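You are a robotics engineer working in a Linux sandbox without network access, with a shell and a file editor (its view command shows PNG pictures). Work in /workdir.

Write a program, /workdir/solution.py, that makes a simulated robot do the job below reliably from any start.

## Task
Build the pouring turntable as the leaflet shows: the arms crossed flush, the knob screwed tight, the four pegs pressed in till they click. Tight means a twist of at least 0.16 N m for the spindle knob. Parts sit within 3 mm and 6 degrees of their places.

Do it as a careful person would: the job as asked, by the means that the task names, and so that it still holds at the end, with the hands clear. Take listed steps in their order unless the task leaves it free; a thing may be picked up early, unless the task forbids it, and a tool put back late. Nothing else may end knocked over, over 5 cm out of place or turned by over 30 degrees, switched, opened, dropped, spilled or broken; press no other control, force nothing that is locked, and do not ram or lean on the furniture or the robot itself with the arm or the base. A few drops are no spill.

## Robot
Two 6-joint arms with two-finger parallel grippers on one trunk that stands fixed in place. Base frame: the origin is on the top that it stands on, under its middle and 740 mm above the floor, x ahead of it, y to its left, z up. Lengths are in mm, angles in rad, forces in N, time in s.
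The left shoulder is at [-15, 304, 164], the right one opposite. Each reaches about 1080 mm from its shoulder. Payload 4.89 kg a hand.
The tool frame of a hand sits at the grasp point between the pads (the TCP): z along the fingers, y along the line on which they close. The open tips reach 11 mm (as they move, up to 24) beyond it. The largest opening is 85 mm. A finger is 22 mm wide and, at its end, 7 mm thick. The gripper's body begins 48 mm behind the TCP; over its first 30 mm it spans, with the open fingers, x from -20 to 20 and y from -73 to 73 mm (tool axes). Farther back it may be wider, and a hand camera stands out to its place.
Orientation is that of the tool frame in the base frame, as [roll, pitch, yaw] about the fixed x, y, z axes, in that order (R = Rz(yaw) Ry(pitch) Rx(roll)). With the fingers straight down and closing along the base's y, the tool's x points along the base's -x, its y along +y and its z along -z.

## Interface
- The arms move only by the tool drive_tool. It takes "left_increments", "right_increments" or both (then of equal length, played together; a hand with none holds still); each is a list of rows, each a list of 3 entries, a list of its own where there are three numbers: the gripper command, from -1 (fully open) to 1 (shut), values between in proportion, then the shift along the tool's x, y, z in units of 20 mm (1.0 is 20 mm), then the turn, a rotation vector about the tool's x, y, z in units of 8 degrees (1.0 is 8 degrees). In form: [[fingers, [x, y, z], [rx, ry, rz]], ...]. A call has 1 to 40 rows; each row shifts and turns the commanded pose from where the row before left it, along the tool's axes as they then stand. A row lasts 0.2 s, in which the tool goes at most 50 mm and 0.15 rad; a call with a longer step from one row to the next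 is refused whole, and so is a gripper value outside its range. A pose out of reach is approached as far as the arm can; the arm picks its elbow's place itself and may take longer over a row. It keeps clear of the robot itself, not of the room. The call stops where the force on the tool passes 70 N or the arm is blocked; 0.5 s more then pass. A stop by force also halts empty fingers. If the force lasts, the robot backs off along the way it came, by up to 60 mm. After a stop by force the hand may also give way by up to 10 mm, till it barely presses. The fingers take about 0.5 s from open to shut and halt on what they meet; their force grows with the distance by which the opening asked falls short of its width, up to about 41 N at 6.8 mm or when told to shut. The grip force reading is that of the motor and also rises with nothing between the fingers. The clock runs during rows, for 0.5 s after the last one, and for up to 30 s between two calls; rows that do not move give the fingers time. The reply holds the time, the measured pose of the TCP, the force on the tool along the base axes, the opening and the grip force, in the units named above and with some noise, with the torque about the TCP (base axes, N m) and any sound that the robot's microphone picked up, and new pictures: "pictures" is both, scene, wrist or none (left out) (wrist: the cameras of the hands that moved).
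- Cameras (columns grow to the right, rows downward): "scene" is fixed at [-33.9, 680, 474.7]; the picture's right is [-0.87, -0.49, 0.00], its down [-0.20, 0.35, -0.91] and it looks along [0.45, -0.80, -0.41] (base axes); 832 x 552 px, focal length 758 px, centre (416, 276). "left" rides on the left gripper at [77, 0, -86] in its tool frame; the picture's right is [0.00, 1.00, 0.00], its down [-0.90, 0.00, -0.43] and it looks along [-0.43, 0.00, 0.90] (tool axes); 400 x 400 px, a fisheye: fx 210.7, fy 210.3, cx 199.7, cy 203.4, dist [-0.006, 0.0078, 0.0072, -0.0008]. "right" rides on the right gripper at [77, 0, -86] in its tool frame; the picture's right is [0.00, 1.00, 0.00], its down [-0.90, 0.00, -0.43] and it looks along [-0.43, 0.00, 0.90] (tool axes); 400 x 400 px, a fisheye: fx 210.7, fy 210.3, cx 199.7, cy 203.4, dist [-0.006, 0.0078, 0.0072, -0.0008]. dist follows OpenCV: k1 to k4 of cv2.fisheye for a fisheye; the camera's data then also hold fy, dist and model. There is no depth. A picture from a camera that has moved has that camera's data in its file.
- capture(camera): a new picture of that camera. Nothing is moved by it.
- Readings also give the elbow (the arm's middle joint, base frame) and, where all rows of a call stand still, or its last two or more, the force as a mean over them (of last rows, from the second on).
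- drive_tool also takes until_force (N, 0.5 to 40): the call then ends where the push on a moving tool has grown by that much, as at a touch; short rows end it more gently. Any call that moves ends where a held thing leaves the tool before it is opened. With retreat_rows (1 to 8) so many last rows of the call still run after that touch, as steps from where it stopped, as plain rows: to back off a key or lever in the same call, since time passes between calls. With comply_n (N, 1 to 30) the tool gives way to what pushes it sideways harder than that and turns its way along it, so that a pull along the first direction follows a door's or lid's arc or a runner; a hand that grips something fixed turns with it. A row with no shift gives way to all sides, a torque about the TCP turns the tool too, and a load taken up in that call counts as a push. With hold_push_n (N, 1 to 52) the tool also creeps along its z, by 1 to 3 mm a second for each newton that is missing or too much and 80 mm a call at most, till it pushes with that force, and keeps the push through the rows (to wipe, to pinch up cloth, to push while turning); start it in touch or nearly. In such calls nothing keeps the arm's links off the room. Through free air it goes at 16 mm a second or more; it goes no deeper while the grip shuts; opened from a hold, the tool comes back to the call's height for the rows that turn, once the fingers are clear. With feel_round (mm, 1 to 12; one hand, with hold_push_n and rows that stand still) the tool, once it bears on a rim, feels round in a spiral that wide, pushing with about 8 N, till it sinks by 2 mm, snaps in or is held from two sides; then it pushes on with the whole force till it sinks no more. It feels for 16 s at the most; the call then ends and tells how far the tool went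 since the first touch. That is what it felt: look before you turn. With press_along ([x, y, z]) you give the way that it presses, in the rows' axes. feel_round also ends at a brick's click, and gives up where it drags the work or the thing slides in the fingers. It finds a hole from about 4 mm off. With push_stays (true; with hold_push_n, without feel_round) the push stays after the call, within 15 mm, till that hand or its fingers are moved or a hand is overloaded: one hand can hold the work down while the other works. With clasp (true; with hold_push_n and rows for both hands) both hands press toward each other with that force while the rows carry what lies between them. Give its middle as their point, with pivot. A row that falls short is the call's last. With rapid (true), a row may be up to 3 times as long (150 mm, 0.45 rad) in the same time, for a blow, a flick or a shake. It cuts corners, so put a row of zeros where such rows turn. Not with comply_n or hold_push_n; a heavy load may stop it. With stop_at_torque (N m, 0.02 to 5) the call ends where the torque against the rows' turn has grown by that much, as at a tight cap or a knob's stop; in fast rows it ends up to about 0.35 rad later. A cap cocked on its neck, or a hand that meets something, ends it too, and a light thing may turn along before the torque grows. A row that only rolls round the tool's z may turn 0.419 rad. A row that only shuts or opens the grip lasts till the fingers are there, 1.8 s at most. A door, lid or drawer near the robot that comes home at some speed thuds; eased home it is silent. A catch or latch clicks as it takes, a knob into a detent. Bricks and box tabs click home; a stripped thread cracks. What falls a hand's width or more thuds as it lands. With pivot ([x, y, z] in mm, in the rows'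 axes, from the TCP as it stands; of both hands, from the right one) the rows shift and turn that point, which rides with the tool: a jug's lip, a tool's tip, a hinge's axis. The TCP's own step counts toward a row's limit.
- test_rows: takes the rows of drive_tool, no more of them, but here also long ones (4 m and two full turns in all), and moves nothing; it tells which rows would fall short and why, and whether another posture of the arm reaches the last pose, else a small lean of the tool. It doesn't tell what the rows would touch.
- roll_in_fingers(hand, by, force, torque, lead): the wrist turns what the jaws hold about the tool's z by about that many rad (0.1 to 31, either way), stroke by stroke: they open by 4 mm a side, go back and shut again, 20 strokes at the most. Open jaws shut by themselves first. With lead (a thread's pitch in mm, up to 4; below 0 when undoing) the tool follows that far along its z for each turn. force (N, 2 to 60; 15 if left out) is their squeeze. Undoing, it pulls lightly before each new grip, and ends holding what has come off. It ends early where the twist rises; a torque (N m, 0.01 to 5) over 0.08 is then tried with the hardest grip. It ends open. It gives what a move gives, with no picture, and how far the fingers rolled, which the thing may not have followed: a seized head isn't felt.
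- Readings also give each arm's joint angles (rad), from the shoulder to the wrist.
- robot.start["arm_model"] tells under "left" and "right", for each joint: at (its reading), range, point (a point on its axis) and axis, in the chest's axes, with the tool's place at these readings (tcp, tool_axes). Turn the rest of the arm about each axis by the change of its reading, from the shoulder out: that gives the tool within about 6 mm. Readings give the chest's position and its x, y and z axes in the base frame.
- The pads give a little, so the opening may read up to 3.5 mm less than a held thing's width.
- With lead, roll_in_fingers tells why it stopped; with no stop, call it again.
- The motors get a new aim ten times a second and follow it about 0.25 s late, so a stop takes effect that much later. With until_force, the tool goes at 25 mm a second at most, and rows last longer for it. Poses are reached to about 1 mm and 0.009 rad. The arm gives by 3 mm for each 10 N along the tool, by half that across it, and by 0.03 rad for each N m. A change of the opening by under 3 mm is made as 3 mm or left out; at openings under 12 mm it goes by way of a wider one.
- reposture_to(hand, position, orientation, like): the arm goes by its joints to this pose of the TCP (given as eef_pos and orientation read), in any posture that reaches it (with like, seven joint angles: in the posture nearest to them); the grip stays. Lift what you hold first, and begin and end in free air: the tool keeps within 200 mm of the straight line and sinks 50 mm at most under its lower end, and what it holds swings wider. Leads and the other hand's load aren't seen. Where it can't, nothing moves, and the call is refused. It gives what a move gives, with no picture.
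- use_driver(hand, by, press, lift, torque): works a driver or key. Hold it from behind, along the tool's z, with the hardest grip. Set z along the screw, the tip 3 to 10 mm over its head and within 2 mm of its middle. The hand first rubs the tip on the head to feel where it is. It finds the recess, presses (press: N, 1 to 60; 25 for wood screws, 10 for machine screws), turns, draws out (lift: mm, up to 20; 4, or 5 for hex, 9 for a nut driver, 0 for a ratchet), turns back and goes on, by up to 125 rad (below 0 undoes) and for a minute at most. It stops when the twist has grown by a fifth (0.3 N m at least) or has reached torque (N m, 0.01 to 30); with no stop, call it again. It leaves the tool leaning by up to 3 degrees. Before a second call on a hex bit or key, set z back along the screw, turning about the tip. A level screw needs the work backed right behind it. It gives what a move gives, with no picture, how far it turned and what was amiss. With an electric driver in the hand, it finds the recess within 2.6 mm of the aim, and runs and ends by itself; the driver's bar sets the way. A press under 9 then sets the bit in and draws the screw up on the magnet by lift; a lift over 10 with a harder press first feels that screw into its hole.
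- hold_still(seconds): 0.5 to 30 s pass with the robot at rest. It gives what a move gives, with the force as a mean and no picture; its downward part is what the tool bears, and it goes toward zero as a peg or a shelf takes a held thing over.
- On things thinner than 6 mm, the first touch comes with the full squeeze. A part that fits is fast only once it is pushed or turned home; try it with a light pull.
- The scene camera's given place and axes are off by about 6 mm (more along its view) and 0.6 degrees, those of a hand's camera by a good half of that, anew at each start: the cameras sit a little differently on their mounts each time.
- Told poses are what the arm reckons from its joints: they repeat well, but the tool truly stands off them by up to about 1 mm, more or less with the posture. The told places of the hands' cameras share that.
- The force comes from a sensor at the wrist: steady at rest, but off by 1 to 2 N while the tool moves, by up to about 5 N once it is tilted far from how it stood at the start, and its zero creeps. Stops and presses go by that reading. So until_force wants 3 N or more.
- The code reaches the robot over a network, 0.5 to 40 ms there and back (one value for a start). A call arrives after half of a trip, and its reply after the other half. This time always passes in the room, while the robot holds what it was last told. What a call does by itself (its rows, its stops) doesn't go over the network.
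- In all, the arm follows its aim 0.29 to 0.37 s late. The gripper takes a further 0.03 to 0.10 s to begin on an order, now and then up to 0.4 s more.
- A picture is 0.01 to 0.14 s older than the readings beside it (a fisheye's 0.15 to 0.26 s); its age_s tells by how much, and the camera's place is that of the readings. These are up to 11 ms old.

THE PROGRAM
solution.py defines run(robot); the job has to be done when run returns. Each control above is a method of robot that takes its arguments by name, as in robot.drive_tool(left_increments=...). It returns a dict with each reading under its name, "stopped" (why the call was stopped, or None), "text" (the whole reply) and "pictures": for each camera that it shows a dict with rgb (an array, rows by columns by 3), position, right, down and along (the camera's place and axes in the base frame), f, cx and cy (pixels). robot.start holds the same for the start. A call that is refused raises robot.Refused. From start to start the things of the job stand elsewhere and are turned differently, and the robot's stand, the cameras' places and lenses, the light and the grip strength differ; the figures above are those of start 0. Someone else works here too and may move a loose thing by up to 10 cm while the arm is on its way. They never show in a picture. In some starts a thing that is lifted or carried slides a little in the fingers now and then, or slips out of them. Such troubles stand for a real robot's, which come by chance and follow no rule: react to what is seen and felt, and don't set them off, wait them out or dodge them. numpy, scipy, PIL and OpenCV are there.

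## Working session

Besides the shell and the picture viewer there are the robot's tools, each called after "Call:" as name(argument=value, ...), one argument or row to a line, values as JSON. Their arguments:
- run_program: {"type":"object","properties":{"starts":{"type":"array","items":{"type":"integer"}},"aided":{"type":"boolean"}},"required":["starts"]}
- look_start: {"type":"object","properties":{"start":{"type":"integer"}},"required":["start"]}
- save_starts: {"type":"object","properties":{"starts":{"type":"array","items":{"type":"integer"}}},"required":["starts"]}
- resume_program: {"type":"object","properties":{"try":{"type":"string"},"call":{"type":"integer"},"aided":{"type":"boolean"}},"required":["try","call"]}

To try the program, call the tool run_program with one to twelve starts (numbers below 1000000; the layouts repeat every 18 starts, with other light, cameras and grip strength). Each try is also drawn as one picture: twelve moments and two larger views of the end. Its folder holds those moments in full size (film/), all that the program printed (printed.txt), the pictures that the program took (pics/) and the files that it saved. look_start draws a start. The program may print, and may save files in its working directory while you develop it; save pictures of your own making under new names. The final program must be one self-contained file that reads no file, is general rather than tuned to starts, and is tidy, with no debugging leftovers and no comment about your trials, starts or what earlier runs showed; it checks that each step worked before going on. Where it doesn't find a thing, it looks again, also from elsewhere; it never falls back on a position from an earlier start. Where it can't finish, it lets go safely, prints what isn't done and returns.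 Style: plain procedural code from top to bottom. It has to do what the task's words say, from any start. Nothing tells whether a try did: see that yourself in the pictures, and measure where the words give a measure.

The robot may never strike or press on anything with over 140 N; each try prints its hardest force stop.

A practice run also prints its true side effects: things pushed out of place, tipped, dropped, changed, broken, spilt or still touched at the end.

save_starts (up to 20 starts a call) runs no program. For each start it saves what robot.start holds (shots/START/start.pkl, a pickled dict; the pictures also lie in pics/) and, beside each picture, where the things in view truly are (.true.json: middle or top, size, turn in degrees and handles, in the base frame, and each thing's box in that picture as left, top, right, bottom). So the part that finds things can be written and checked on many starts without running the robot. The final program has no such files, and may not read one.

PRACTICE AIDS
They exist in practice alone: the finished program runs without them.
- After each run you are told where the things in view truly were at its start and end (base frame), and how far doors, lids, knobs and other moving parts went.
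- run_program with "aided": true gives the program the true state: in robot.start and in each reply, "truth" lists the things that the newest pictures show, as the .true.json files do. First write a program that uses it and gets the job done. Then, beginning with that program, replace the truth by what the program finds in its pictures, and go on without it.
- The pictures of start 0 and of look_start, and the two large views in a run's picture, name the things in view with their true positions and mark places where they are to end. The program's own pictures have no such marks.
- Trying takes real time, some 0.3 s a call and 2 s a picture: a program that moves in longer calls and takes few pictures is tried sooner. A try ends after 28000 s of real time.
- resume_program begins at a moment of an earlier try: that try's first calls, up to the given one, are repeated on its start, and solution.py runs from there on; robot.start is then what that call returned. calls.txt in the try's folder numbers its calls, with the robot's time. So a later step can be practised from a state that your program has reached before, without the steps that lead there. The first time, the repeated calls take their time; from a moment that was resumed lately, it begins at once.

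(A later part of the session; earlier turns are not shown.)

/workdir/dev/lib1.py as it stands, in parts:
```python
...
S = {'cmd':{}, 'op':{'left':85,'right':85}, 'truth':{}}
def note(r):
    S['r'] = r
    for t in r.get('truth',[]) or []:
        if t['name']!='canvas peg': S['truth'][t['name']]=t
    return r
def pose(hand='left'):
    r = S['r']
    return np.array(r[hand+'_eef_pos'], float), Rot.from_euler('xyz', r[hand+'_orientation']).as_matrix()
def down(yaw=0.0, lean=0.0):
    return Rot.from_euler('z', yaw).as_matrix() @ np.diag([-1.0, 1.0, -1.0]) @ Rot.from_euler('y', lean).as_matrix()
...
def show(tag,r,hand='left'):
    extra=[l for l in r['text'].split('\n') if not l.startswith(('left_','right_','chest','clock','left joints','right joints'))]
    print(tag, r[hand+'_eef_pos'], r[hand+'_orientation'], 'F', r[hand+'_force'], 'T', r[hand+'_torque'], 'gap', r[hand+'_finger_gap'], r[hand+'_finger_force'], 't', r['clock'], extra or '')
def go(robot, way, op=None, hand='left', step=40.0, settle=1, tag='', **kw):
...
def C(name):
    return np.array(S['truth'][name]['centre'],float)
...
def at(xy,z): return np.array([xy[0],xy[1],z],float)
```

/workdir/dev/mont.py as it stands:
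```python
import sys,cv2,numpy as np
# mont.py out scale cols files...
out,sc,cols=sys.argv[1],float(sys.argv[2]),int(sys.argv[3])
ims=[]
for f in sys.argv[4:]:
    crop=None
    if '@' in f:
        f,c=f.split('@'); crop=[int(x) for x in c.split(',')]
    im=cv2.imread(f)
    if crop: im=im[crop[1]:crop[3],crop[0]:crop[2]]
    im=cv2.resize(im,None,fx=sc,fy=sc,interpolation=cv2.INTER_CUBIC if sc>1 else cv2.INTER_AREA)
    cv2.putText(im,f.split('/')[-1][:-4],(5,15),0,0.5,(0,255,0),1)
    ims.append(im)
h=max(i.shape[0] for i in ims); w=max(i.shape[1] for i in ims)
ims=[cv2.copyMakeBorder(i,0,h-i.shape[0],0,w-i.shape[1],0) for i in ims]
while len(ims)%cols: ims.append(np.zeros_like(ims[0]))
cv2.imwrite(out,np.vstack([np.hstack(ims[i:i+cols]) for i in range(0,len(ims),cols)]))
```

View /workdir/pics/a.png

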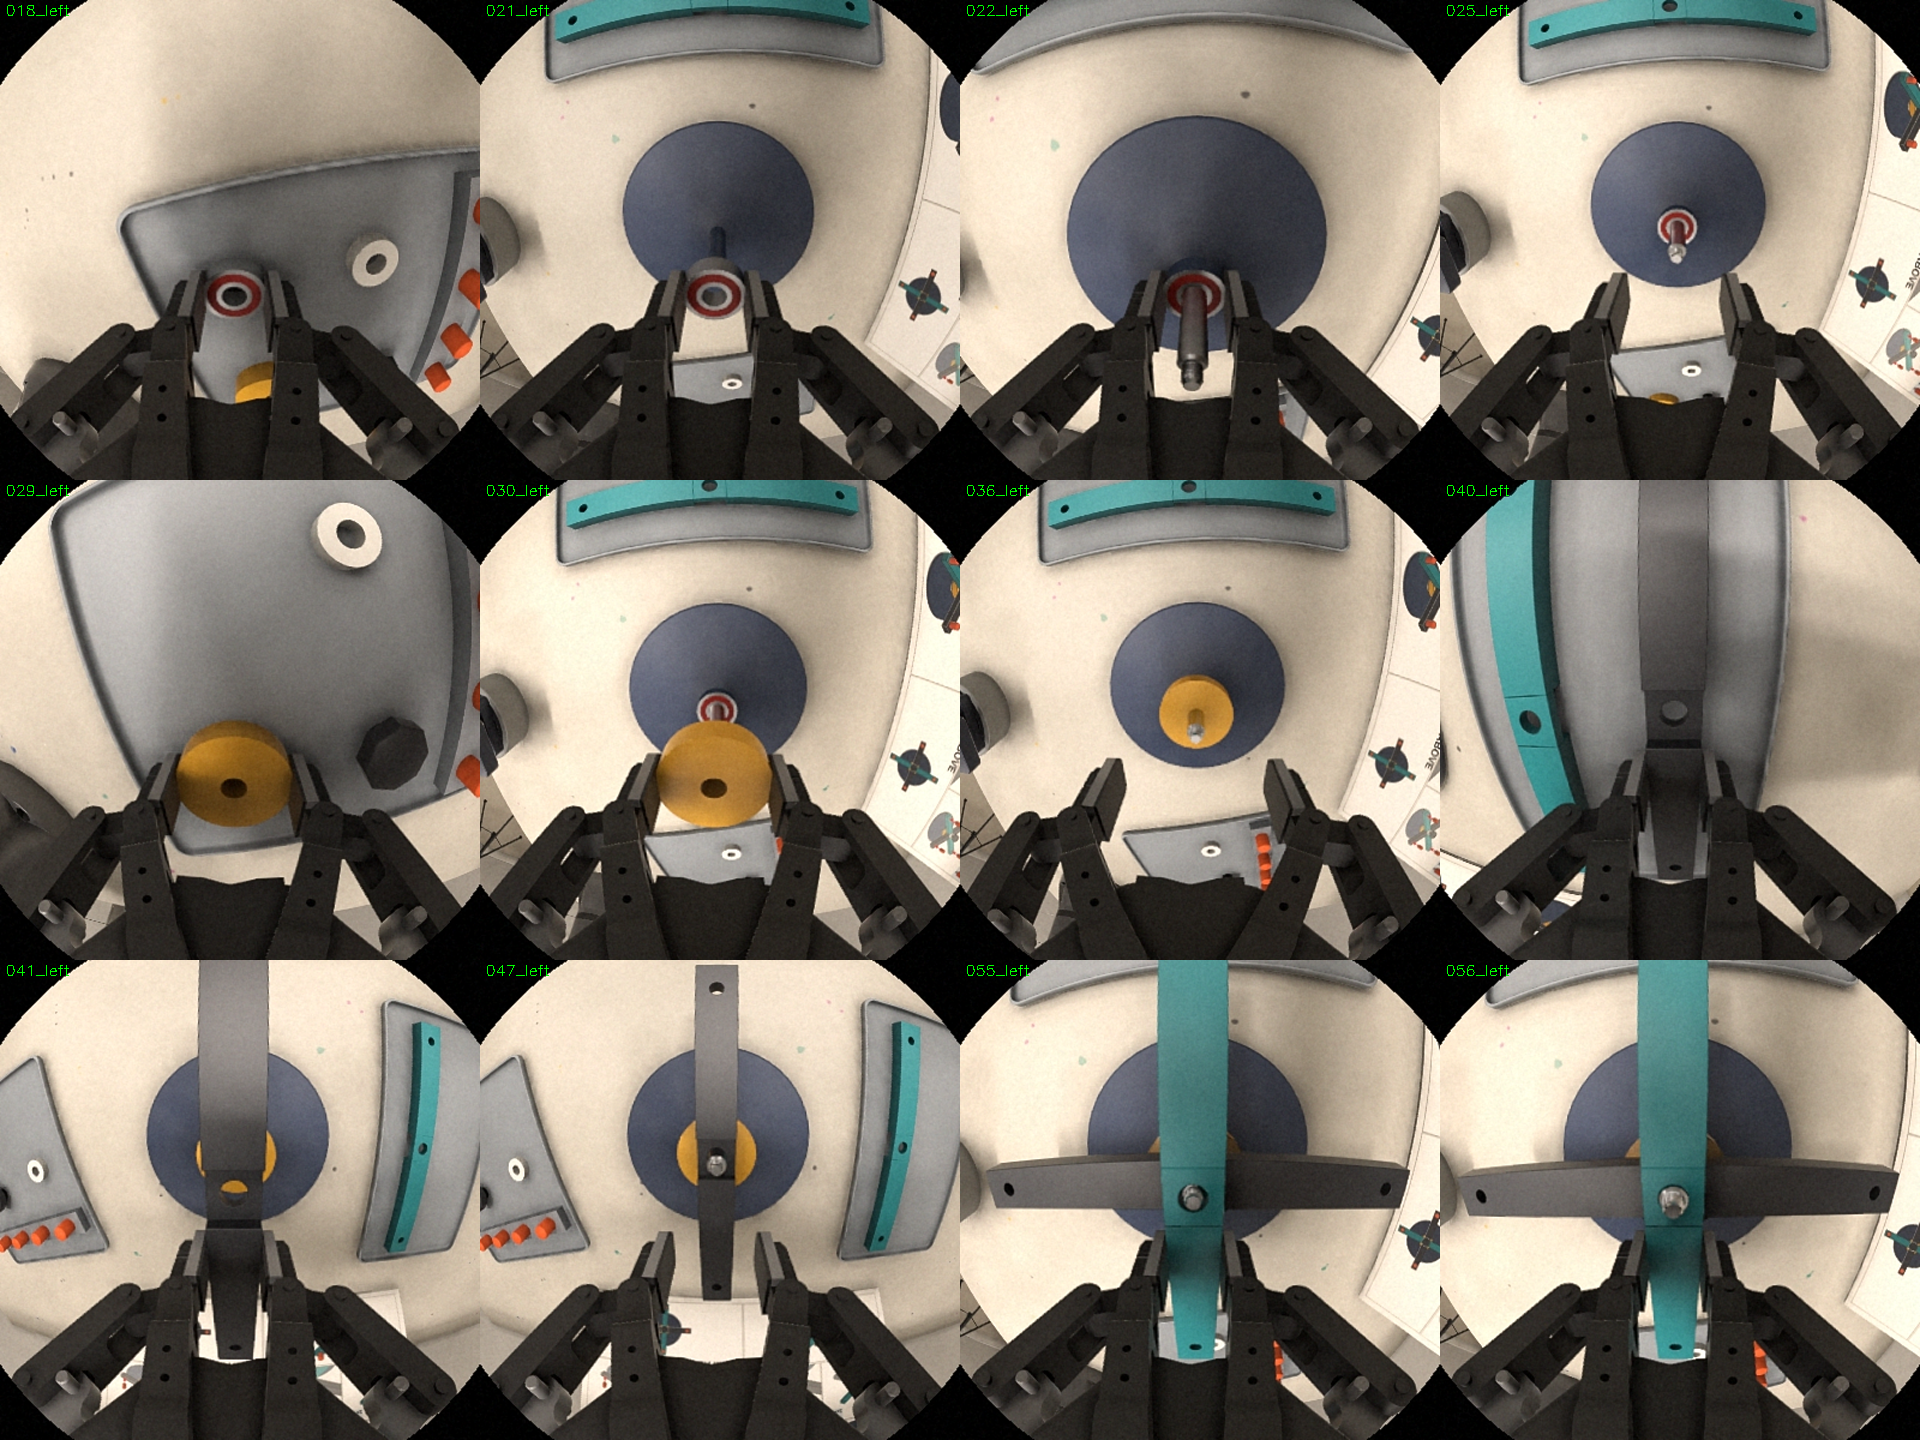

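```bash
cd /workdir; cat > dev/e4.py <<'EOF'
def run(robot):
    note(robot.start); S['op']['left']=44
    R=down(-np.pi/2)
    go(robot,[(at((336,-319),160),R),(at((336,-319),75),R)],op=60,pictures='wrist')
    c=C('spindle knob'); print(S['truth']['spindle knob'])
    zg=39
    go(robot,[(at(c,75),R),(at(c,zg),R)],step=15,pictures='wrist')
    go(robot,[],op=0,settle=4,pictures='wrist',tag='shut')
    f=np.array([284.,13,0]); z0=98+zg-4
    R2=down(-np.pi/4)
    go(robot,[(at(c,170),R),(at(f,170),R2),(at(f,z0+25),R2)],pictures='both')
    go(robot,[(at(f,z0+3),R2)],pictures='wrist')
    r=go(robot,[(at(f,zg+20),R2)],step=5,until_force=4,settle=0,pictures='both',tag='down')
    print(S['truth']['spindle knob'])
    for k in range(8):
        r=note(robot.roll_in_fingers(hand='left',by=12,lead=1.25,torque=0.22))
        show('roll',r)
        r=robot.capture(camera='scene'); print([t for t in r['truth'] if t['name'] in ('spindle knob','spindle foot','teal arm')])
        if 'twist' in S['r']['text']: break
    S['cmd']['left']=None; S['op']['left']=50
    go(robot,[(at(f,170),None)],pictures='both')
EOF
cat dev/lib1.py dev/e4.py > solution.py; tail -3 runs/006_start6/calls.txt
```

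```text
52 124.0 s drive_tool
53 125.5 s drive_tool
54 126.8 s drive_tool
```

Call:
resume_program(
  try="006_start6",
  call=54,
  aided=true,
)

```text
start 6: the program ran to its end; ended at 313 s after 15 calls; force stops 0; side effects: none; picture: runs/007_start6/film.png
truly, at the start (base frame, mm): spindle foot middle [284.0, 13.0, 49.0], turned -23.0 degrees; ball bearing middle [231.0, -241.0, 10.0], turned 103.0 degrees; hub disc middle [259.0, -337.0, 12.0], turned 103.0 degrees; nylon collar middle [304.0, -224.0, 9.0], turned 103.0 degrees; black arm middle [274.0, 274.0, 12.0], turned -178.0 degrees; teal arm middle [277.0, 205.0, 12.0], turned -178.0 degrees; spindle knob middle [336.0, -319.0, 17.0], turned 103.0 degrees; canvas peg middle [373.0, -188.0, 24.0], turned 103.0 degrees; canvas peg middle [384.0, -237.0, 24.0], turned 103.0 degrees; canvas peg middle [395.0, -285.0, 24.0], turned 103.0 degrees; canvas peg middle [407.0, -334.0, 24.0], turned 103.0 degrees; turntable leaflet middle [586.0, 46.0, 133.0], turned -90.0 degrees; turntable parts tray middle [317.0, -278.0, 9.0], turned -77.0 degrees; turntable arms tray middle [275.0, 239.0, 6.0], turned -88.0 degrees
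truly, at the end (base frame, mm): spindle foot middle [284.0, 14.0, 49.0], turned -23.0 degrees; hub disc middle [284.0, 13.0, 54.0], turned 104.0 degrees; nylon collar middle [284.0, 13.0, 83.0], turned 110.0 degrees; black arm middle [284.0, 13.0, 70.0], turned 179.0 degrees; teal arm middle [284.0, 13.0, 70.0], turned 90.0 degrees; spindle knob middle [284.0, 14.0, 101.0], turned 155.0 degrees; canvas peg middle [407.0, -334.0, 24.0], turned 103.0 degrees; turntable arms tray middle [275.0, 240.0, 6.0], turned -88.0 degrees; turntable leaflet middle [586.0, 46.0, 133.0], turned -90.0 degrees; turntable parts tray middle [317.0, -278.0, 9.0], turned -77.0 degrees
': 148.0, 'tilt': 0, 'foot_top_z': [96.0, 121.0]}
roll [285.0, 13.0, 130.0] [3.131, 0.009, -0.204] F [0.5, -0.3, 0.2] T [0.06, 0.04, 0.0] gap 54.9 0.0 t 181.8 ['fingers rolled: 12.008', 'strokes: 5']
[{'name': 'spindle foot', 'centre': [284.0, 13.0, 49.0], 'size': [170.0, 170.0, 98.0], 'yaw': -23.0, 'tilt': 0, 'foot_top_z': [0.0, 98.0]}, {'name': 'teal arm', 'centre': [284.0, 13.0, 70.0], 'size': [260.0, 26.0, 16.0], 'yaw': 90.0, 'tilt': 0, 'foot_top_z': [62.0, 78.0]}, {'name': 'spindle knob', 'centre': [284.0, 13.0, 107.0], 'size': [38.0, 38.0, 25.0], 'yaw': -179.0, 'tilt': 0, 'foot_top_z': [94.0, 119.0]}]
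roll [283.9, 12.4, 128.8] [-3.129, 0.01, 0.368] F [0.3, -0.3, 0.0] T [0.07, 0.03, 0.03] gap 54.3 0.0 t 234.9 ['fingers rolled: 12.008', 'strokes: 5']
[{'name': 'spindle foot', 'centre': [284.0, 13.0, 49.0], 'size': [170.0, 170.0, 98.0], 'yaw': -23.0, 'tilt': 0, 'foot_top_z': [0.0, 98.0]}, {'name': 'teal arm', 'centre': [284.0, 13.0, 70.0], 'size': [260.0, 26.0, 16.0], 'yaw': 90.0, 'tilt': 0, 'foot_top_z': [62.0, 78.0]}, {'name': 'spindle knob', 'centre': [284.0, 13.0, 104.0], 'size': [38.0, 38.0, 25.0], 'yaw': -147.0, 'tilt': 0, 'foot_top_z': [92.0, 117.0]}]
roll [284.5, 13.3, 127.6] [-3.128, 0.004, 0.936] F [0.1, -0.5, 0.7] T [0.07, 0.0, 0.02] gap 54.3 0.1 t 287.4 ['fingers rolled: 12.008', 'strokes: 5']
[{'name': 'spindle foot', 'centre': [284.0, 14.0, 49.0], 'size': [170.0, 170.0, 98.0], 'yaw': -23.0, 'tilt': 0, 'foot_top_z': [0.0, 98.0]}, {'name': 'teal arm', 'centre': [284.0, 13.0, 70.0], 'size': [260.0, 26.0, 16.0], 'yaw': 90.0, 'tilt': 0, 'foot_top_z': [62.0, 78.0]}, {'name': 'spindle knob', 'centre': [284.0, 14.0, 102.0], 'size': [38.0, 38.0, 25.0], 'yaw': -116.0, 'tilt': 0, 'foot_top_z': [89.0, 114.0]}]
roll [284.5, 13.5, 128.0] [-3.138, -0.016, 2.503] F [0.2, -0.4, 0.3] T [0.08, 0.01, 0.0] gap 54.3 0.1 t 311.2 ['fingers rolled: 1.396', 'strokes: 3', 'stopped: the twist at the wrist rose to the torque asked for']
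[{'name': 'spindle foot', 'centre': [284.0, 14.0, 49.0], 'size': [170.0, 170.0, 98.0], 'yaw': -23.0, 'tilt': 0, 'foot_top_z': [0.0, 98.0]}, {'name': 'teal arm', 'centre': [284.0, 13.0, 70.0], 'size': [260.0, 26.0, 16.0], 'yaw': 90.0, 'tilt': 0, 'foot_top_z': [62.0, 78.0]}, {'name': 'spindle knob', 'centre': [284.0, 14.0, 101.0], 'size': [38.0, 38.0, 25.0], 'yaw': 155.0, 'tilt': 0, 'foot_top_z': [89.0, 114.0]}]
 to [284.  13. 170.] [284.1, 13.4, 170.2] [-3.138, -0.016, 2.503] F [0.5, -0.1, 0.1] T [0.03, 0.03, 0.0] gap 50.4 0.1 t 312.6
```

```bash
cd /workdir/runs/007_start6; cut -c1-260 printed.txt | head -9; cat calls.txt | tail -15; ls pics | grep png | tr '\n' ' '; cd /workdir;  P=runs/007_start6/pics; python3 dev/mont.py pics/a.png 1.2 4 $(ls $P/*_left.png | tail -7)
```

```text
 to [ 336. -319.   75.] [337.1, -318.5, 75.7] [3.136, 0.0, 1.572] F [-0.2, 0.0, 0.5] T [0.03, -0.05, -0.01] gap 59.9 0.0 t 130.1 
{'name': 'spindle knob', 'centre': [336.0, -319.0, 17.0], 'size': [38.0, 38.0, 25.0], 'yaw': 103.0, 'tilt': 0, 'foot_top_z': [4.0, 29.0]}
 to [ 336. -319.   39.] [337.1, -318.2, 39.4] [3.136, 0.0, 1.572] F [-0.4, 0.1, 0.0] T [0.02, -0.06, 0.02] gap 59.9 0.1 t 131.8 
shut to [ 336. -319.   39.] [337.1, -318.2, 39.7] [3.136, 0.0, 1.572] F [0.2, -0.4, 0.1] T [0.09, 0.02, 0.01] gap 37.2 33.5 t 133.4 
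 to [284.  13. 158.] [284.1, 13.3, 158.7] [3.138, 0.003, 2.36] F [0.6, -0.4, 0.3] T [0.05, 0.08, 0.01] gap 37.2 33.3 t 137.1 
 to [284.  13. 136.] [284.2, 13.3, 136.5] [3.138, 0.003, 2.36] F [0.2, -0.4, 0.1] T [0.09, 0.03, 0.02] gap 37.2 33.5 t 138.2 
down to [284.  13.  59.] [283.9, 13.5, 131.8] [-3.141, 0.003, 2.36] F [0.0, -0.2, 1.0] T [0.1, 0.1, 0.01] gap 37.2 33.1 t 139.4 ["stopped in row 3 (left hand): the force on the tool changed by as much as was asked; the commanded pose now lies on the row's line
{'name': 'spindle knob', 'centre': [284.0, 13.0, 109.0], 'size': [38.0, 38.0, 25.0], 'yaw': 148.0, 'tilt': 0, 'foot_top_z': [96.0, 121.0]}
roll [285.0, 13.0, 130.0] [3.131, 0.009, -0.204] F [0.5, -0.3, 0.2] T [0.06, 0.04, 0.0] gap 54.9 0.0 t 181.8 ['fingers rolled: 12.008', 'strokes: 5']
55 130.1 s drive_tool
56 131.8 s drive_tool
57 133.4 s drive_tool
58 137.1 s drive_tool
59 138.2 s drive_tool
60 139.4 s drive_tool
61 181.8 s roll_in_fingers
62 181.8 s capture
63 234.9 s roll_in_fingers
64 234.9 s capture
65 287.4 s roll_in_fingers
66 287.4 s capture
67 311.2 s roll_in_fingers
68 311.3 s capture
69 312.6 s drive_tool
074_left.png 074_scene.png 075_left.png 076_left.png 077_left.png 078_left.png 078_scene.png 079_left.png 080_left.png 080_scene.png 083_scene.png 086_scene.png 089_scene.png 092_scene.png 093_left.png 093_scene.png 
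```

View /workdir/pics/a.png

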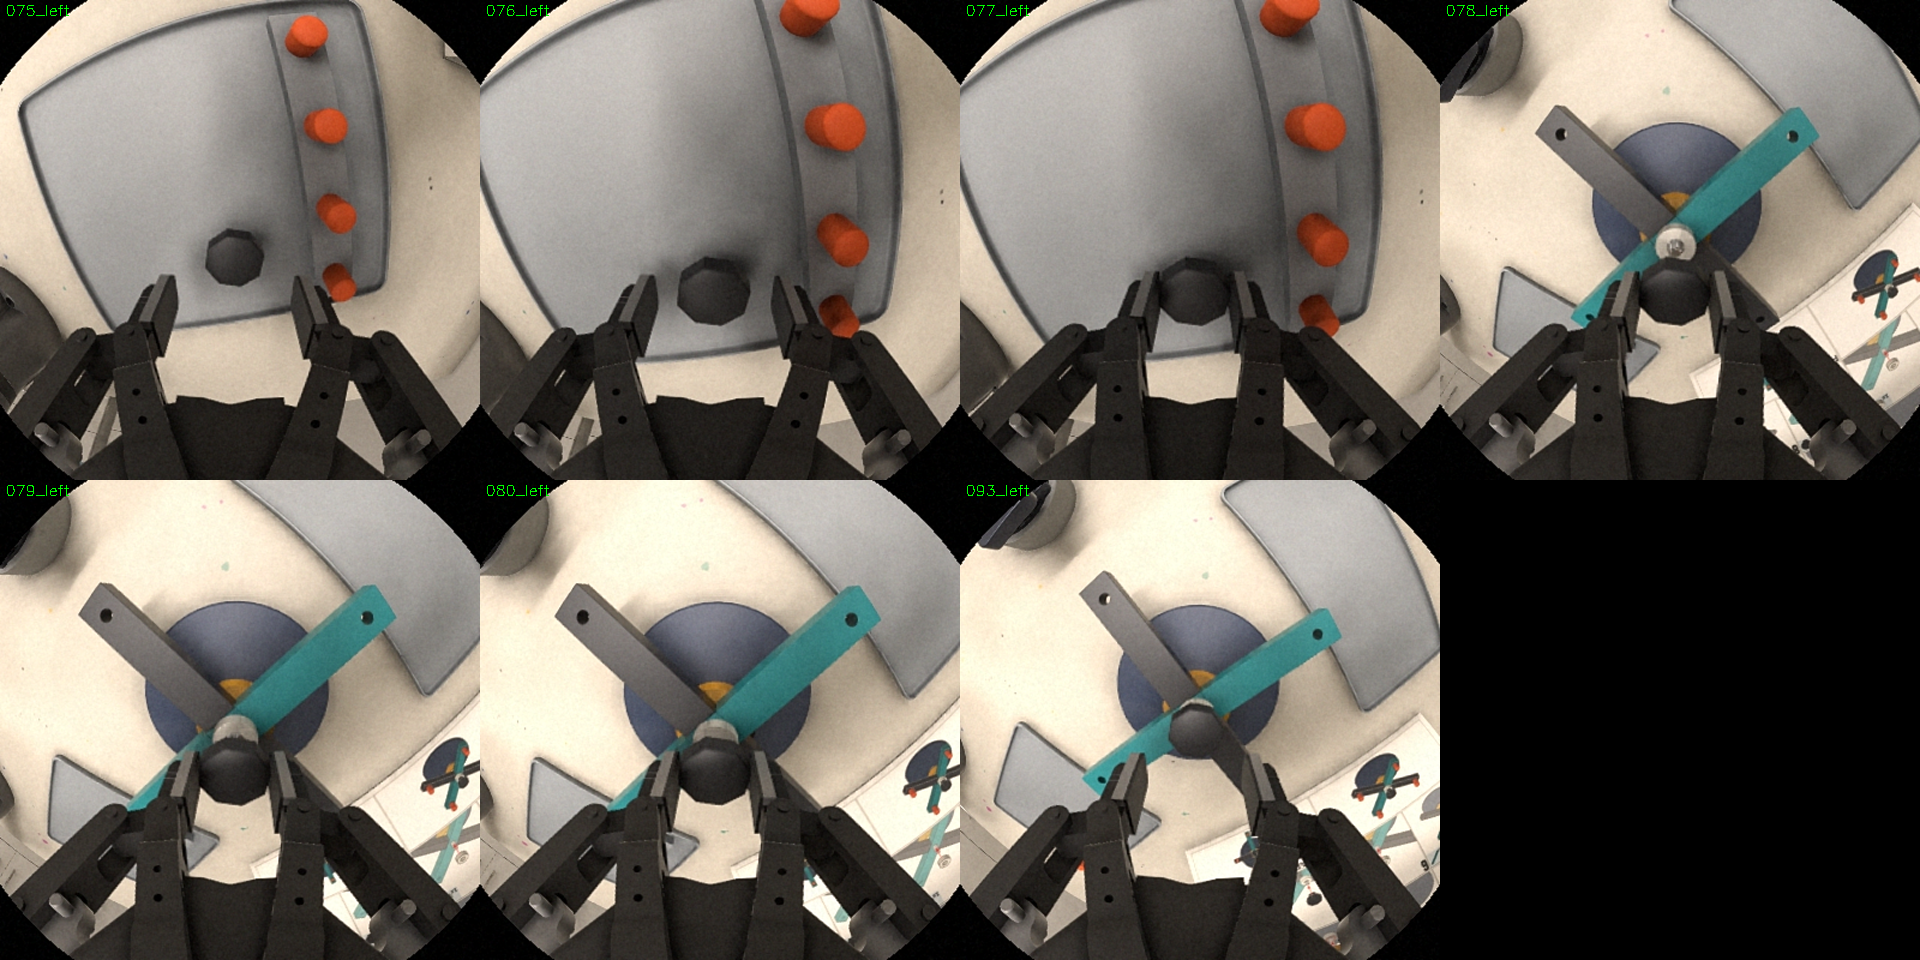

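```bash
cd /workdir; cat > dev/e5.py <<'EOF'
def tr(robot):
    r=robot.capture(camera='scene'); print('   ',[(t['name'],t['centre'],t['yaw'],t['tilt'],t['foot_top_z']) for t in r['truth'] if t['name'] in ('spindle foot','teal arm') or (t['name']=='canvas peg' and t['centre'][2]>40)])
def run(robot):
    note(robot.start); S['op']['left']=50
    pegs=[(373,-188),(384,-237),(395,-285),(407,-334)]
    f=np.array([284.,13.4,0])
    for k,(c,ang) in enumerate(zip(pegs[:2],[-90,0])):
        R=down(-np.pi/2+0.22)
        go(robot,[(at(pose()[0],170),None),(at(c,170),R),(at(c,85),R)],op=36,pictures='wrist')
        zg=47
        go(robot,[(at(c,zg),R)],step=15,pictures='wrist')
        go(robot,[],op=0,settle=4,pictures='wrist',tag='shut')
        go(robot,[(at(c,zg+20),R)],step=5,pictures='both')
        h=f+112*np.array([np.cos(np.radians(ang)),np.sin(np.radians(ang)),0]); z0=78+zg-7
        R2=down(np.radians(ang))
        go(robot,[(at(c,170),R),(at(h,170),R2),(at(h,z0+25),R2)],pictures='both')
        go(robot,[(at(h,z0+3),R2)],pictures='wrist')
        r=go(robot,[(at(h,z0-15),R2)],step=3,until_force=4,settle=0,pictures='wrist',tag='down')
        if pose()[0][2]>z0-2.5:
            go(robot,[],settle=3,hold_push_n=8,feel_round=3,pictures='wrist',tag='feel')
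        tr(robot)
        for i in range(11):
            p=(S['cmd']['left'] or pose())[0]
            r=go(robot,[(p-[0,0,1.2],None)],settle=2,tag='press')
            if r['left_force'][2]>30: break
        tr(robot)
        go(robot,[],op=36,settle=3,tag='open',pictures='both')
        go(robot,[(at(h,170),None)],pictures='both')
        tr(robot)
EOF
cat dev/lib1.py dev/e5.py > solution.py
```

```text
(no output)
```

Call:
resume_program(
  try="007_start6",
  call=69,
  aided=true,
)

```text
start 6: the program ran to its end; ended at 376 s after 46 calls; force stops 0; side effects: none; picture: runs/008_start6/film.png
truly, at the start (base frame, mm): spindle foot middle [284.0, 13.0, 49.0], turned -23.0 degrees; ball bearing middle [231.0, -241.0, 10.0], turned 103.0 degrees; hub disc middle [259.0, -337.0, 12.0], turned 103.0 degrees; nylon collar middle [304.0, -224.0, 9.0], turned 103.0 degrees; black arm middle [274.0, 274.0, 12.0], turned -178.0 degrees; teal arm middle [277.0, 205.0, 12.0], turned -178.0 degrees; spindle knob middle [336.0, -319.0, 17.0], turned 103.0 degrees; canvas peg middle [373.0, -188.0, 24.0], turned 103.0 degrees; canvas peg middle [384.0, -237.0, 24.0], turned 103.0 degrees; canvas peg middle [395.0, -285.0, 24.0], turned 103.0 degrees; canvas peg middle [407.0, -334.0, 24.0], turned 103.0 degrees; turntable leaflet middle [586.0, 46.0, 133.0], turned -90.0 degrees; turntable parts tray middle [317.0, -278.0, 9.0], turned -77.0 degrees; turntable arms tray middle [275.0, 239.0, 6.0], turned -88.0 degrees
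truly, at the end (base frame, mm): spindle foot middle [284.0, 14.0, 49.0], turned -23.0 degrees; hub disc middle [283.0, 14.0, 54.0], turned 103.0 degrees; black arm middle [284.0, 14.0, 70.0], turned 177.0 degrees; teal arm middle [284.0, 14.0, 70.0], turned 87.0 degrees; spindle knob middle [284.0, 14.0, 101.0], turned 155.0 degrees; canvas peg middle [277.0, -110.0, 9.0], turned 152.0 degrees; canvas peg middle [446.0, -14.0, 9.0], turned -114.0 degrees; canvas peg middle [395.0, -285.0, 24.0], turned 103.0 degrees; canvas peg middle [406.0, -334.0, 24.0], turned 103.0 degrees; turntable leaflet middle [586.0, 46.0, 133.0], turned -90.0 degrees; turntable arms tray middle [275.0, 240.0, 6.0], turned -88.0 degrees; turntable parts tray middle [316.0, -278.0, 9.0], turned -77.0 degrees
] [3.136, 0.003, 3.14] F [0.6, -0.3, 2.1] T [0.07, 0.11, 0.02] gap 17.9 33.7 t 357.7 ["stopped in row 6 (left hand): the force on the tool changed by as much as was asked; the commanded pose now lies on the row's line, as far along as the tool got"]
    [('spindle foot', [284.0, 14.0, 49.0], -23.0, 0, [0.0, 98.0]), ('teal arm', [284.0, 14.0, 71.0], 87.0, 3, [62.0, 80.0]), ('canvas peg', [395.0, 13.0, 90.0], -179.0, 0, [72.0, 107.0])]
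press to [395.5  12.8 110.9] [395.5, 12.8, 111.6] [3.136, 0.003, 3.14] F [0.9, -0.8, 2.8] T [0.15, 0.13, 0.01] gap 17.9 33.9 t 359.0 
press to [395.5  12.8 109.7] [395.6, 12.8, 110.6] [3.136, 0.003, 3.14] F [0.7, 0.0, 3.5] T [0.03, 0.12, 0.02] gap 17.9 33.9 t 360.3 
press to [395.5  12.8 108.5] [395.6, 12.6, 109.9] [3.136, 0.003, 3.14] F [0.2, 0.0, 4.1] T [0.04, 0.06, 0.02] gap 17.9 33.9 t 361.5 
press to [395.5  12.8 107.3] [395.7, 12.6, 108.9] [3.138, 0.003, 3.14] F [0.0, -0.1, 6.3] T [0.05, 0.03, 0.02] gap 17.9 33.9 t 362.8 
press to [395.5  12.8 106.1] [396.0, 13.6, 108.9] [3.138, 0.005, 3.14] F [1.4, -0.3, 7.6] T [0.02, 0.1, 0.04] gap 17.9 34.3 t 364.1 
press to [395.5  12.8 104.9] [396.3, 13.0, 108.0] [3.138, 0.005, 3.14] F [0.9, -0.4, 9.5] T [0.04, 0.09, 0.04] gap 17.9 33.9 t 365.4 
press to [395.5  12.8 103.7] [396.3, 12.9, 107.7] [3.138, 0.007, 3.14] F [1.6, -0.6, 10.7] T [0.06, 0.06, 0.04] gap 17.9 33.1 t 366.6 
press to [395.5  12.8 102.5] [396.4, 12.7, 106.8] [3.138, 0.007, 3.14] F [1.6, -0.3, 12.4] T [0.01, 0.06, 0.04] gap 17.9 34.2 t 367.9 
press to [395.5  12.8 101.3] [396.6, 12.4, 106.3] [3.14, 0.007, 3.14] F [1.8, -0.4, 14.2] T [0.03, 0.09, 0.04] gap 17.9 33.7 t 369.2 
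press to [395.5  12.8 100.1] [396.9, 12.7, 106.1] [3.142, 0.009, 3.14] F [2.6, -1.4, 15.1] T [0.08, 0.09, 0.04] gap 17.9 34.0 t 370.4 
press to [395.5  12.8  98.9] [397.1, 12.3, 105.6] [3.14, 0.011, 3.14] F [2.7, -0.6, 16.9] T [0.04, 0.07, 0.03] gap 17.9 33.3 t 371.7 
    [('spindle foot', [284.0, 14.0, 49.0], -23.0, 0, [0.0, 98.0]), ('teal arm', [284.0, 14.0, 71.0], 87.0, 6, [61.0, 81.0]), ('canvas peg', [397.0, 12.0, 83.0], -179.0, 1, [66.0, 100.0])]
open to [395.5  12.8  98.9] [397.0, 12.3, 108.6] [3.14, 0.011, 3.14] F [0.6, -0.9, 0.9] T [0.12, 0.09, 0.02] gap 36.4 0.0 t 374.6 ['heard: thud']
 to [396.   13.4 170. ] [396.2, 14.1, 169.9] [3.138, 0.002, 3.14] F [0.7, 0.1, -0.4] T [-0.01, 0.11, 0.03] gap 36.4 0.0 t 375.9 
    [('spindle foot', [284.0, 14.0, 49.0], -23.0, 0, [0.0, 98.0]), ('teal arm', [284.0, 14.0, 70.0], 87.0, 0, [62.0, 78.0])]
```

```bash
cd /workdir; sed -e "s/; the commanded pose.*//" -e "s/stopped in row//" -e "s/(left hand): the force on the tool changed by as much as was asked/FORCE/" runs/008_start6/printed.txt | cut -c1-330
```

```text
 to [ 373. -188.   85.] [372.0, -189.3, 84.4] [3.14, -0.002, 1.789] F [0.5, -0.1, 0.5] T [0.02, 0.07, 0.02] gap 36.4 0.0 t 315.7 
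 to [ 373. -188.   47.] [372.1, -188.9, 46.6] [3.14, -0.002, 1.789] F [0.2, -0.4, 0.7] T [0.06, 0.02, 0.01] gap 36.4 0.1 t 317.1 
shut to [ 373. -188.   47.] [372.2, -188.9, 46.7] [3.14, -0.002, 1.789] F [1.3, -0.5, 0.5] T [0.1, 0.03, 0.02] gap 17.9 33.7 t 318.8 
 to [ 373. -188.   67.] [371.9, -189.0, 66.6] [3.14, -0.002, 1.789] F [0.4, -0.5, 0.1] T [0.12, 0.04, 0.02] gap 17.9 34.0 t 320.5 
 to [284.  -98.6 143. ] [282.5, -99.2, 142.3] [-3.14, 0.002, 1.569] F [0.2, -0.9, 0.9] T [0.15, 0.03, 0.03] gap 17.9 33.7 t 323.0 
 to [284.  -98.6 121. ] [283.2, -98.9, 120.4] [-3.14, 0.002, 1.569] F [0.6, -0.6, 0.6] T [0.11, 0.09, 0.01] gap 17.9 34.0 t 324.1 
down to [284.  -98.6 103. ] [283.4, -99.2, 113.6] [-3.14, 0.002, 1.569] F [0.2, -0.3, 1.9] T [0.12, 0.02, 0.01] gap 17.9 33.7 t 325.6 [" 5 FORCE
    [('spindle foot', [284.0, 14.0, 49.0], -23.0, 0, [0.0, 98.0]), ('teal arm', [284.0, 14.0, 71.0], 87.0, 2, [57.0, 84.0]), ('canvas peg', [283.0, -98.0, 91.0], 90.0, 0, [74.0, 108.0])]
press to [283.4 -99.2 112.4] [283.8, -99.4, 112.7] [-3.14, 0.002, 1.569] F [0.3, -0.6, 2.9] T [0.13, 0.04, 0.0] gap 17.9 33.9 t 326.9 
press to [283.4 -99.2 111.2] [283.6, -99.4, 111.9] [-3.14, 0.002, 1.569] F [0.2, -0.2, 3.8] T [0.08, 0.01, 0.0] gap 17.9 34.1 t 328.2 
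press to [283.4 -99.2 110. ] [283.5, -99.6, 111.1] [-3.14, 0.002, 1.569] F [0.4, -0.2, 4.0] T [0.08, 0.04, 0.0] gap 17.9 34.0 t 329.4 
press to [283.4 -99.2 108.8] [283.2, -99.6, 110.5] [-3.14, 0.002, 1.569] F [0.5, -0.4, 4.5] T [0.13, 0.06, 0.0] gap 17.9 33.6 t 330.7 
press to [283.4 -99.2 107.6] [283.5, -99.5, 109.7] [-3.142, 0.002, 1.569] F [0.3, -0.1, 6.0] T [0.1, 0.03, 0.01] gap 17.9 34.0 t 332.0 
press to [283.4 -99.2 106.4] [283.6, -99.6, 109.2] [-3.142, 0.002, 1.569] F [0.0, -0.1, 6.6] T [0.1, 0.0, 0.01] gap 17.9 34.5 t 333.3 
press to [283.4 -99.2 105.2] [283.5, -99.7, 108.6] [-3.142, 0.005, 1.569] F [0.1, -1.6, 9.3] T [-0.02, 0.04, 0.0] gap 17.9 33.7 t 334.5 
press to [283.4 -99.2 104. ] [283.8, -99.9, 108.0] [3.142, 0.002, 1.569] F [-0.2, 0.4, 11.1] T [0.08, 0.0, 0.01] gap 17.9 33.9 t 335.8 
press to [283.4 -99.2 102.8] [283.5, -99.6, 107.8] [-3.142, 0.005, 1.569] F [0.0, -1.7, 12.2] T [-0.06, 0.02, 0.01] gap 17.9 33.5 t 337.1 
press to [283.4 -99.2 101.6] [283.6, -99.7, 106.8] [-3.142, 0.005, 1.569] F [0.0, -2.2, 14.7] T [0.07, 0.03, 0.0] gap 17.9 34.1 t 338.4 
press to [283.4 -99.2 100.4] [283.5, -99.6, 106.4] [3.14, 0.007, 1.569] F [-0.4, -2.0, 16.3] T [0.09, 0.0, 0.0] gap 17.9 33.3 t 339.6 
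    [('spindle foot', [284.0, 14.0, 49.0], -23.0, 0, [0.0, 98.0]), ('teal arm', [284.0, 14.0, 71.0], 87.0, 6, [49.0, 92.0]), ('canvas peg', [283.0, -99.0, 84.0], 90.0, 0, [67.0, 101.0])]
open to [283.4 -99.2 100.4] [283.3, -99.7, 109.3] [3.14, 0.007, 1.569] F [1.0, -0.2, 0.0] T [0.06, 0.12, 0.02] gap 36.4 0.1 t 342.4 ['heard: thud']
 to [284.  -98.6 170. ] [283.4, -98.9, 169.3] [3.138, -0.002, 1.569] F [0.3, -1.1, 0.0] T [0.16, 0.05, -0.01] gap 36.4 0.1 t 343.7 
    [('spindle foot', [284.0, 14.0, 49.0], -23.0, 0, [0.0, 98.0]), ('teal arm', [284.0, 14.0, 70.0], 87.0, 0, [62.0, 78.0])]
 to [ 384. -237.   85.] [382.7, -237.4, 84.8] [3.136, -0.004, 1.788] F [0.2, -0.6, 0.5] T [0.11, 0.02, 0.01] gap 36.4 0.0 t 346.4 
 to [ 384. -237.   47.] [383.6, -236.9, 46.7] [3.136, -0.004, 1.788] F [0.1, -0.4, 0.6] T [0.09, 0.0, 0.04] gap 36.4 0.1 t 347.9 
shut to [ 384. -237.   47.] [383.6, -236.9, 46.8] [3.136, -0.004, 1.788] F [0.0, -0.4, 0.7] T [0.09, -0.02, 0.04] gap 17.9 33.3 t 349.6 
 to [ 384. -237.   67.] [383.7, -236.9, 66.6] [3.136, -0.004, 1.788] F [0.2, -0.5, -0.2] T [0.1, 0.01, 0.0] gap 17.9 34.0 t 351.2 
 to [396.   13.4 143. ] [395.2, 12.9, 143.5] [3.136, 0.003, 3.14] F [0.5, -0.5, 0.3] T [0.08, 0.09, 0.01] gap 17.9 34.0 t 354.9 
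 to [396.   13.4 121. ] [395.4, 13.0, 121.1] [3.136, 0.003, 3.14] F [0.6, -0.7, 0.6] T [0.12, 0.09, 0.03] gap 17.9 33.4 t 356.0 
down to [396.   13.4 103. ] [395.5, 12.8, 112.1] [3.136, 0.003, 3.14] F [0.6, -0.3, 2.1] T [0.07, 0.11, 0.02] gap 17.9 33.7 t 357.7 [" 6 FORCE
    [('spindle foot', [284.0, 14.0, 49.0], -23.0, 0, [0.0, 98.0]), ('teal arm', [284.0, 14.0, 71.0], 87.0, 3, [62.0, 80.0]), ('canvas peg', [395.0, 13.0, 90.0], -179.0, 0, [72.0, 107.0])]
press to [395.5  12.8 110.9] [395.5, 12.8, 111.6] [3.136, 0.003, 3.14] F [0.9, -0.8, 2.8] T [0.15, 0.13, 0.01] gap 17.9 33.9 t 359.0 
press to [395.5  12.8 109.7] [395.6, 12.8, 110.6] [3.136, 0.003, 3.14] F [0.7, 0.0, 3.5] T [0.03, 0.12, 0.02] gap 17.9 33.9 t 360.3 
press to [395.5  12.8 108.5] [395.6, 12.6, 109.9] [3.136, 0.003, 3.14] F [0.2, 0.0, 4.1] T [0.04, 0.06, 0.02] gap 17.9 33.9 t 361.5 
press to [395.5  12.8 107.3] [395.7, 12.6, 108.9] [3.138, 0.003, 3.14] F [0.0, -0.1, 6.3] T [0.05, 0.03, 0.02] gap 17.9 33.9 t 362.8 
press to [395.5  12.8 106.1] [396.0, 13.6, 108.9] [3.138, 0.005, 3.14] F [1.4, -0.3, 7.6] T [0.02, 0.1, 0.04] gap 17.9 34.3 t 364.1 
press to [395.5  12.8 104.9] [396.3, 13.0, 108.0] [3.138, 0.005, 3.14] F [0.9, -0.4, 9.5] T [0.04, 0.09, 0.04] gap 17.9 33.9 t 365.4 
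press to [395.5  12.8 103.7] [396.3, 12.9, 107.7] [3.138, 0.007, 3.14] F [1.6, -0.6, 10.7] T [0.06, 0.06, 0.04] gap 17.9 33.1 t 366.6 
press to [395.5  12.8 102.5] [396.4, 12.7, 106.8] [3.138, 0.007, 3.14] F [1.6, -0.3, 12.4] T [0.01, 0.06, 0.04] gap 17.9 34.2 t 367.9 
press to [395.5  12.8 101.3] [396.6, 12.4, 106.3] [3.14, 0.007, 3.14] F [1.8, -0.4, 14.2] T [0.03, 0.09, 0.04] gap 17.9 33.7 t 369.2 
press to [395.5  12.8 100.1] [396.9, 12.7, 106.1] [3.142, 0.009, 3.14] F [2.6, -1.4, 15.1] T [0.08, 0.09, 0.04] gap 17.9 34.0 t 370.4 
press to [395.5  12.8  98.9] [397.1, 12.3, 105.6] [3.14, 0.011, 3.14] F [2.7, -0.6, 16.9] T [0.04, 0.07, 0.03] gap 17.9 33.3 t 371.7 
    [('spindle foot', [284.0, 14.0, 49.0], -23.0, 0, [0.0, 98.0]), ('teal arm', [284.0, 14.0, 71.0], 87.0, 6, [61.0, 81.0]), ('canvas peg', [397.0, 12.0, 83.0], -179.0, 1, [66.0, 100.0])]
open to [395.5  12.8  98.9] [397.0, 12.3, 108.6] [3.14, 0.011, 3.14] F [0.6, -0.9, 0.9] T [0.12, 0.09, 0.02] gap 36.4 0.0 t 374.6 ['heard: thud']
 to [396.   13.4 170. ] [396.2, 14.1, 169.9] [3.138, 0.002, 3.14] F [0.7, 0.1, -0.4] T [-0.01, 0.11, 0.03] gap 36.4 0.0 t 375.9 
    [('spindle foot', [284.0, 14.0, 49.0], -23.0, 0, [0.0, 98.0]), ('teal arm', [284.0, 14.0, 70.0], 87.0, 0, [62.0, 78.0])]
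```

```bash
cd /workdir; P=runs/008_start6/pics; ls $P | grep png | tail -32| tr '\n' ' '; L=($(ls $P/*_left.png | tail -20)); python3 dev/mont.py pics/a.png 1.2 4 ${L[@]:1:12}
```

```text
097_left.png 098_left.png 099_left.png 100_left.png 100_scene.png 101_left.png 101_scene.png 102_left.png 103_left.png 104_scene.png 116_scene.png 117_left.png 117_scene.png 118_left.png 118_scene.png 119_scene.png 120_left.png 121_left.png 122_left.png 123_left.png 123_scene.png 124_left.png 124_scene.png 125_left.png 126_left.png 127_scene.png 139_scene.png 140_left.png 140_scene.png 141_left.png 141_scene.png 142_scene.png 
```

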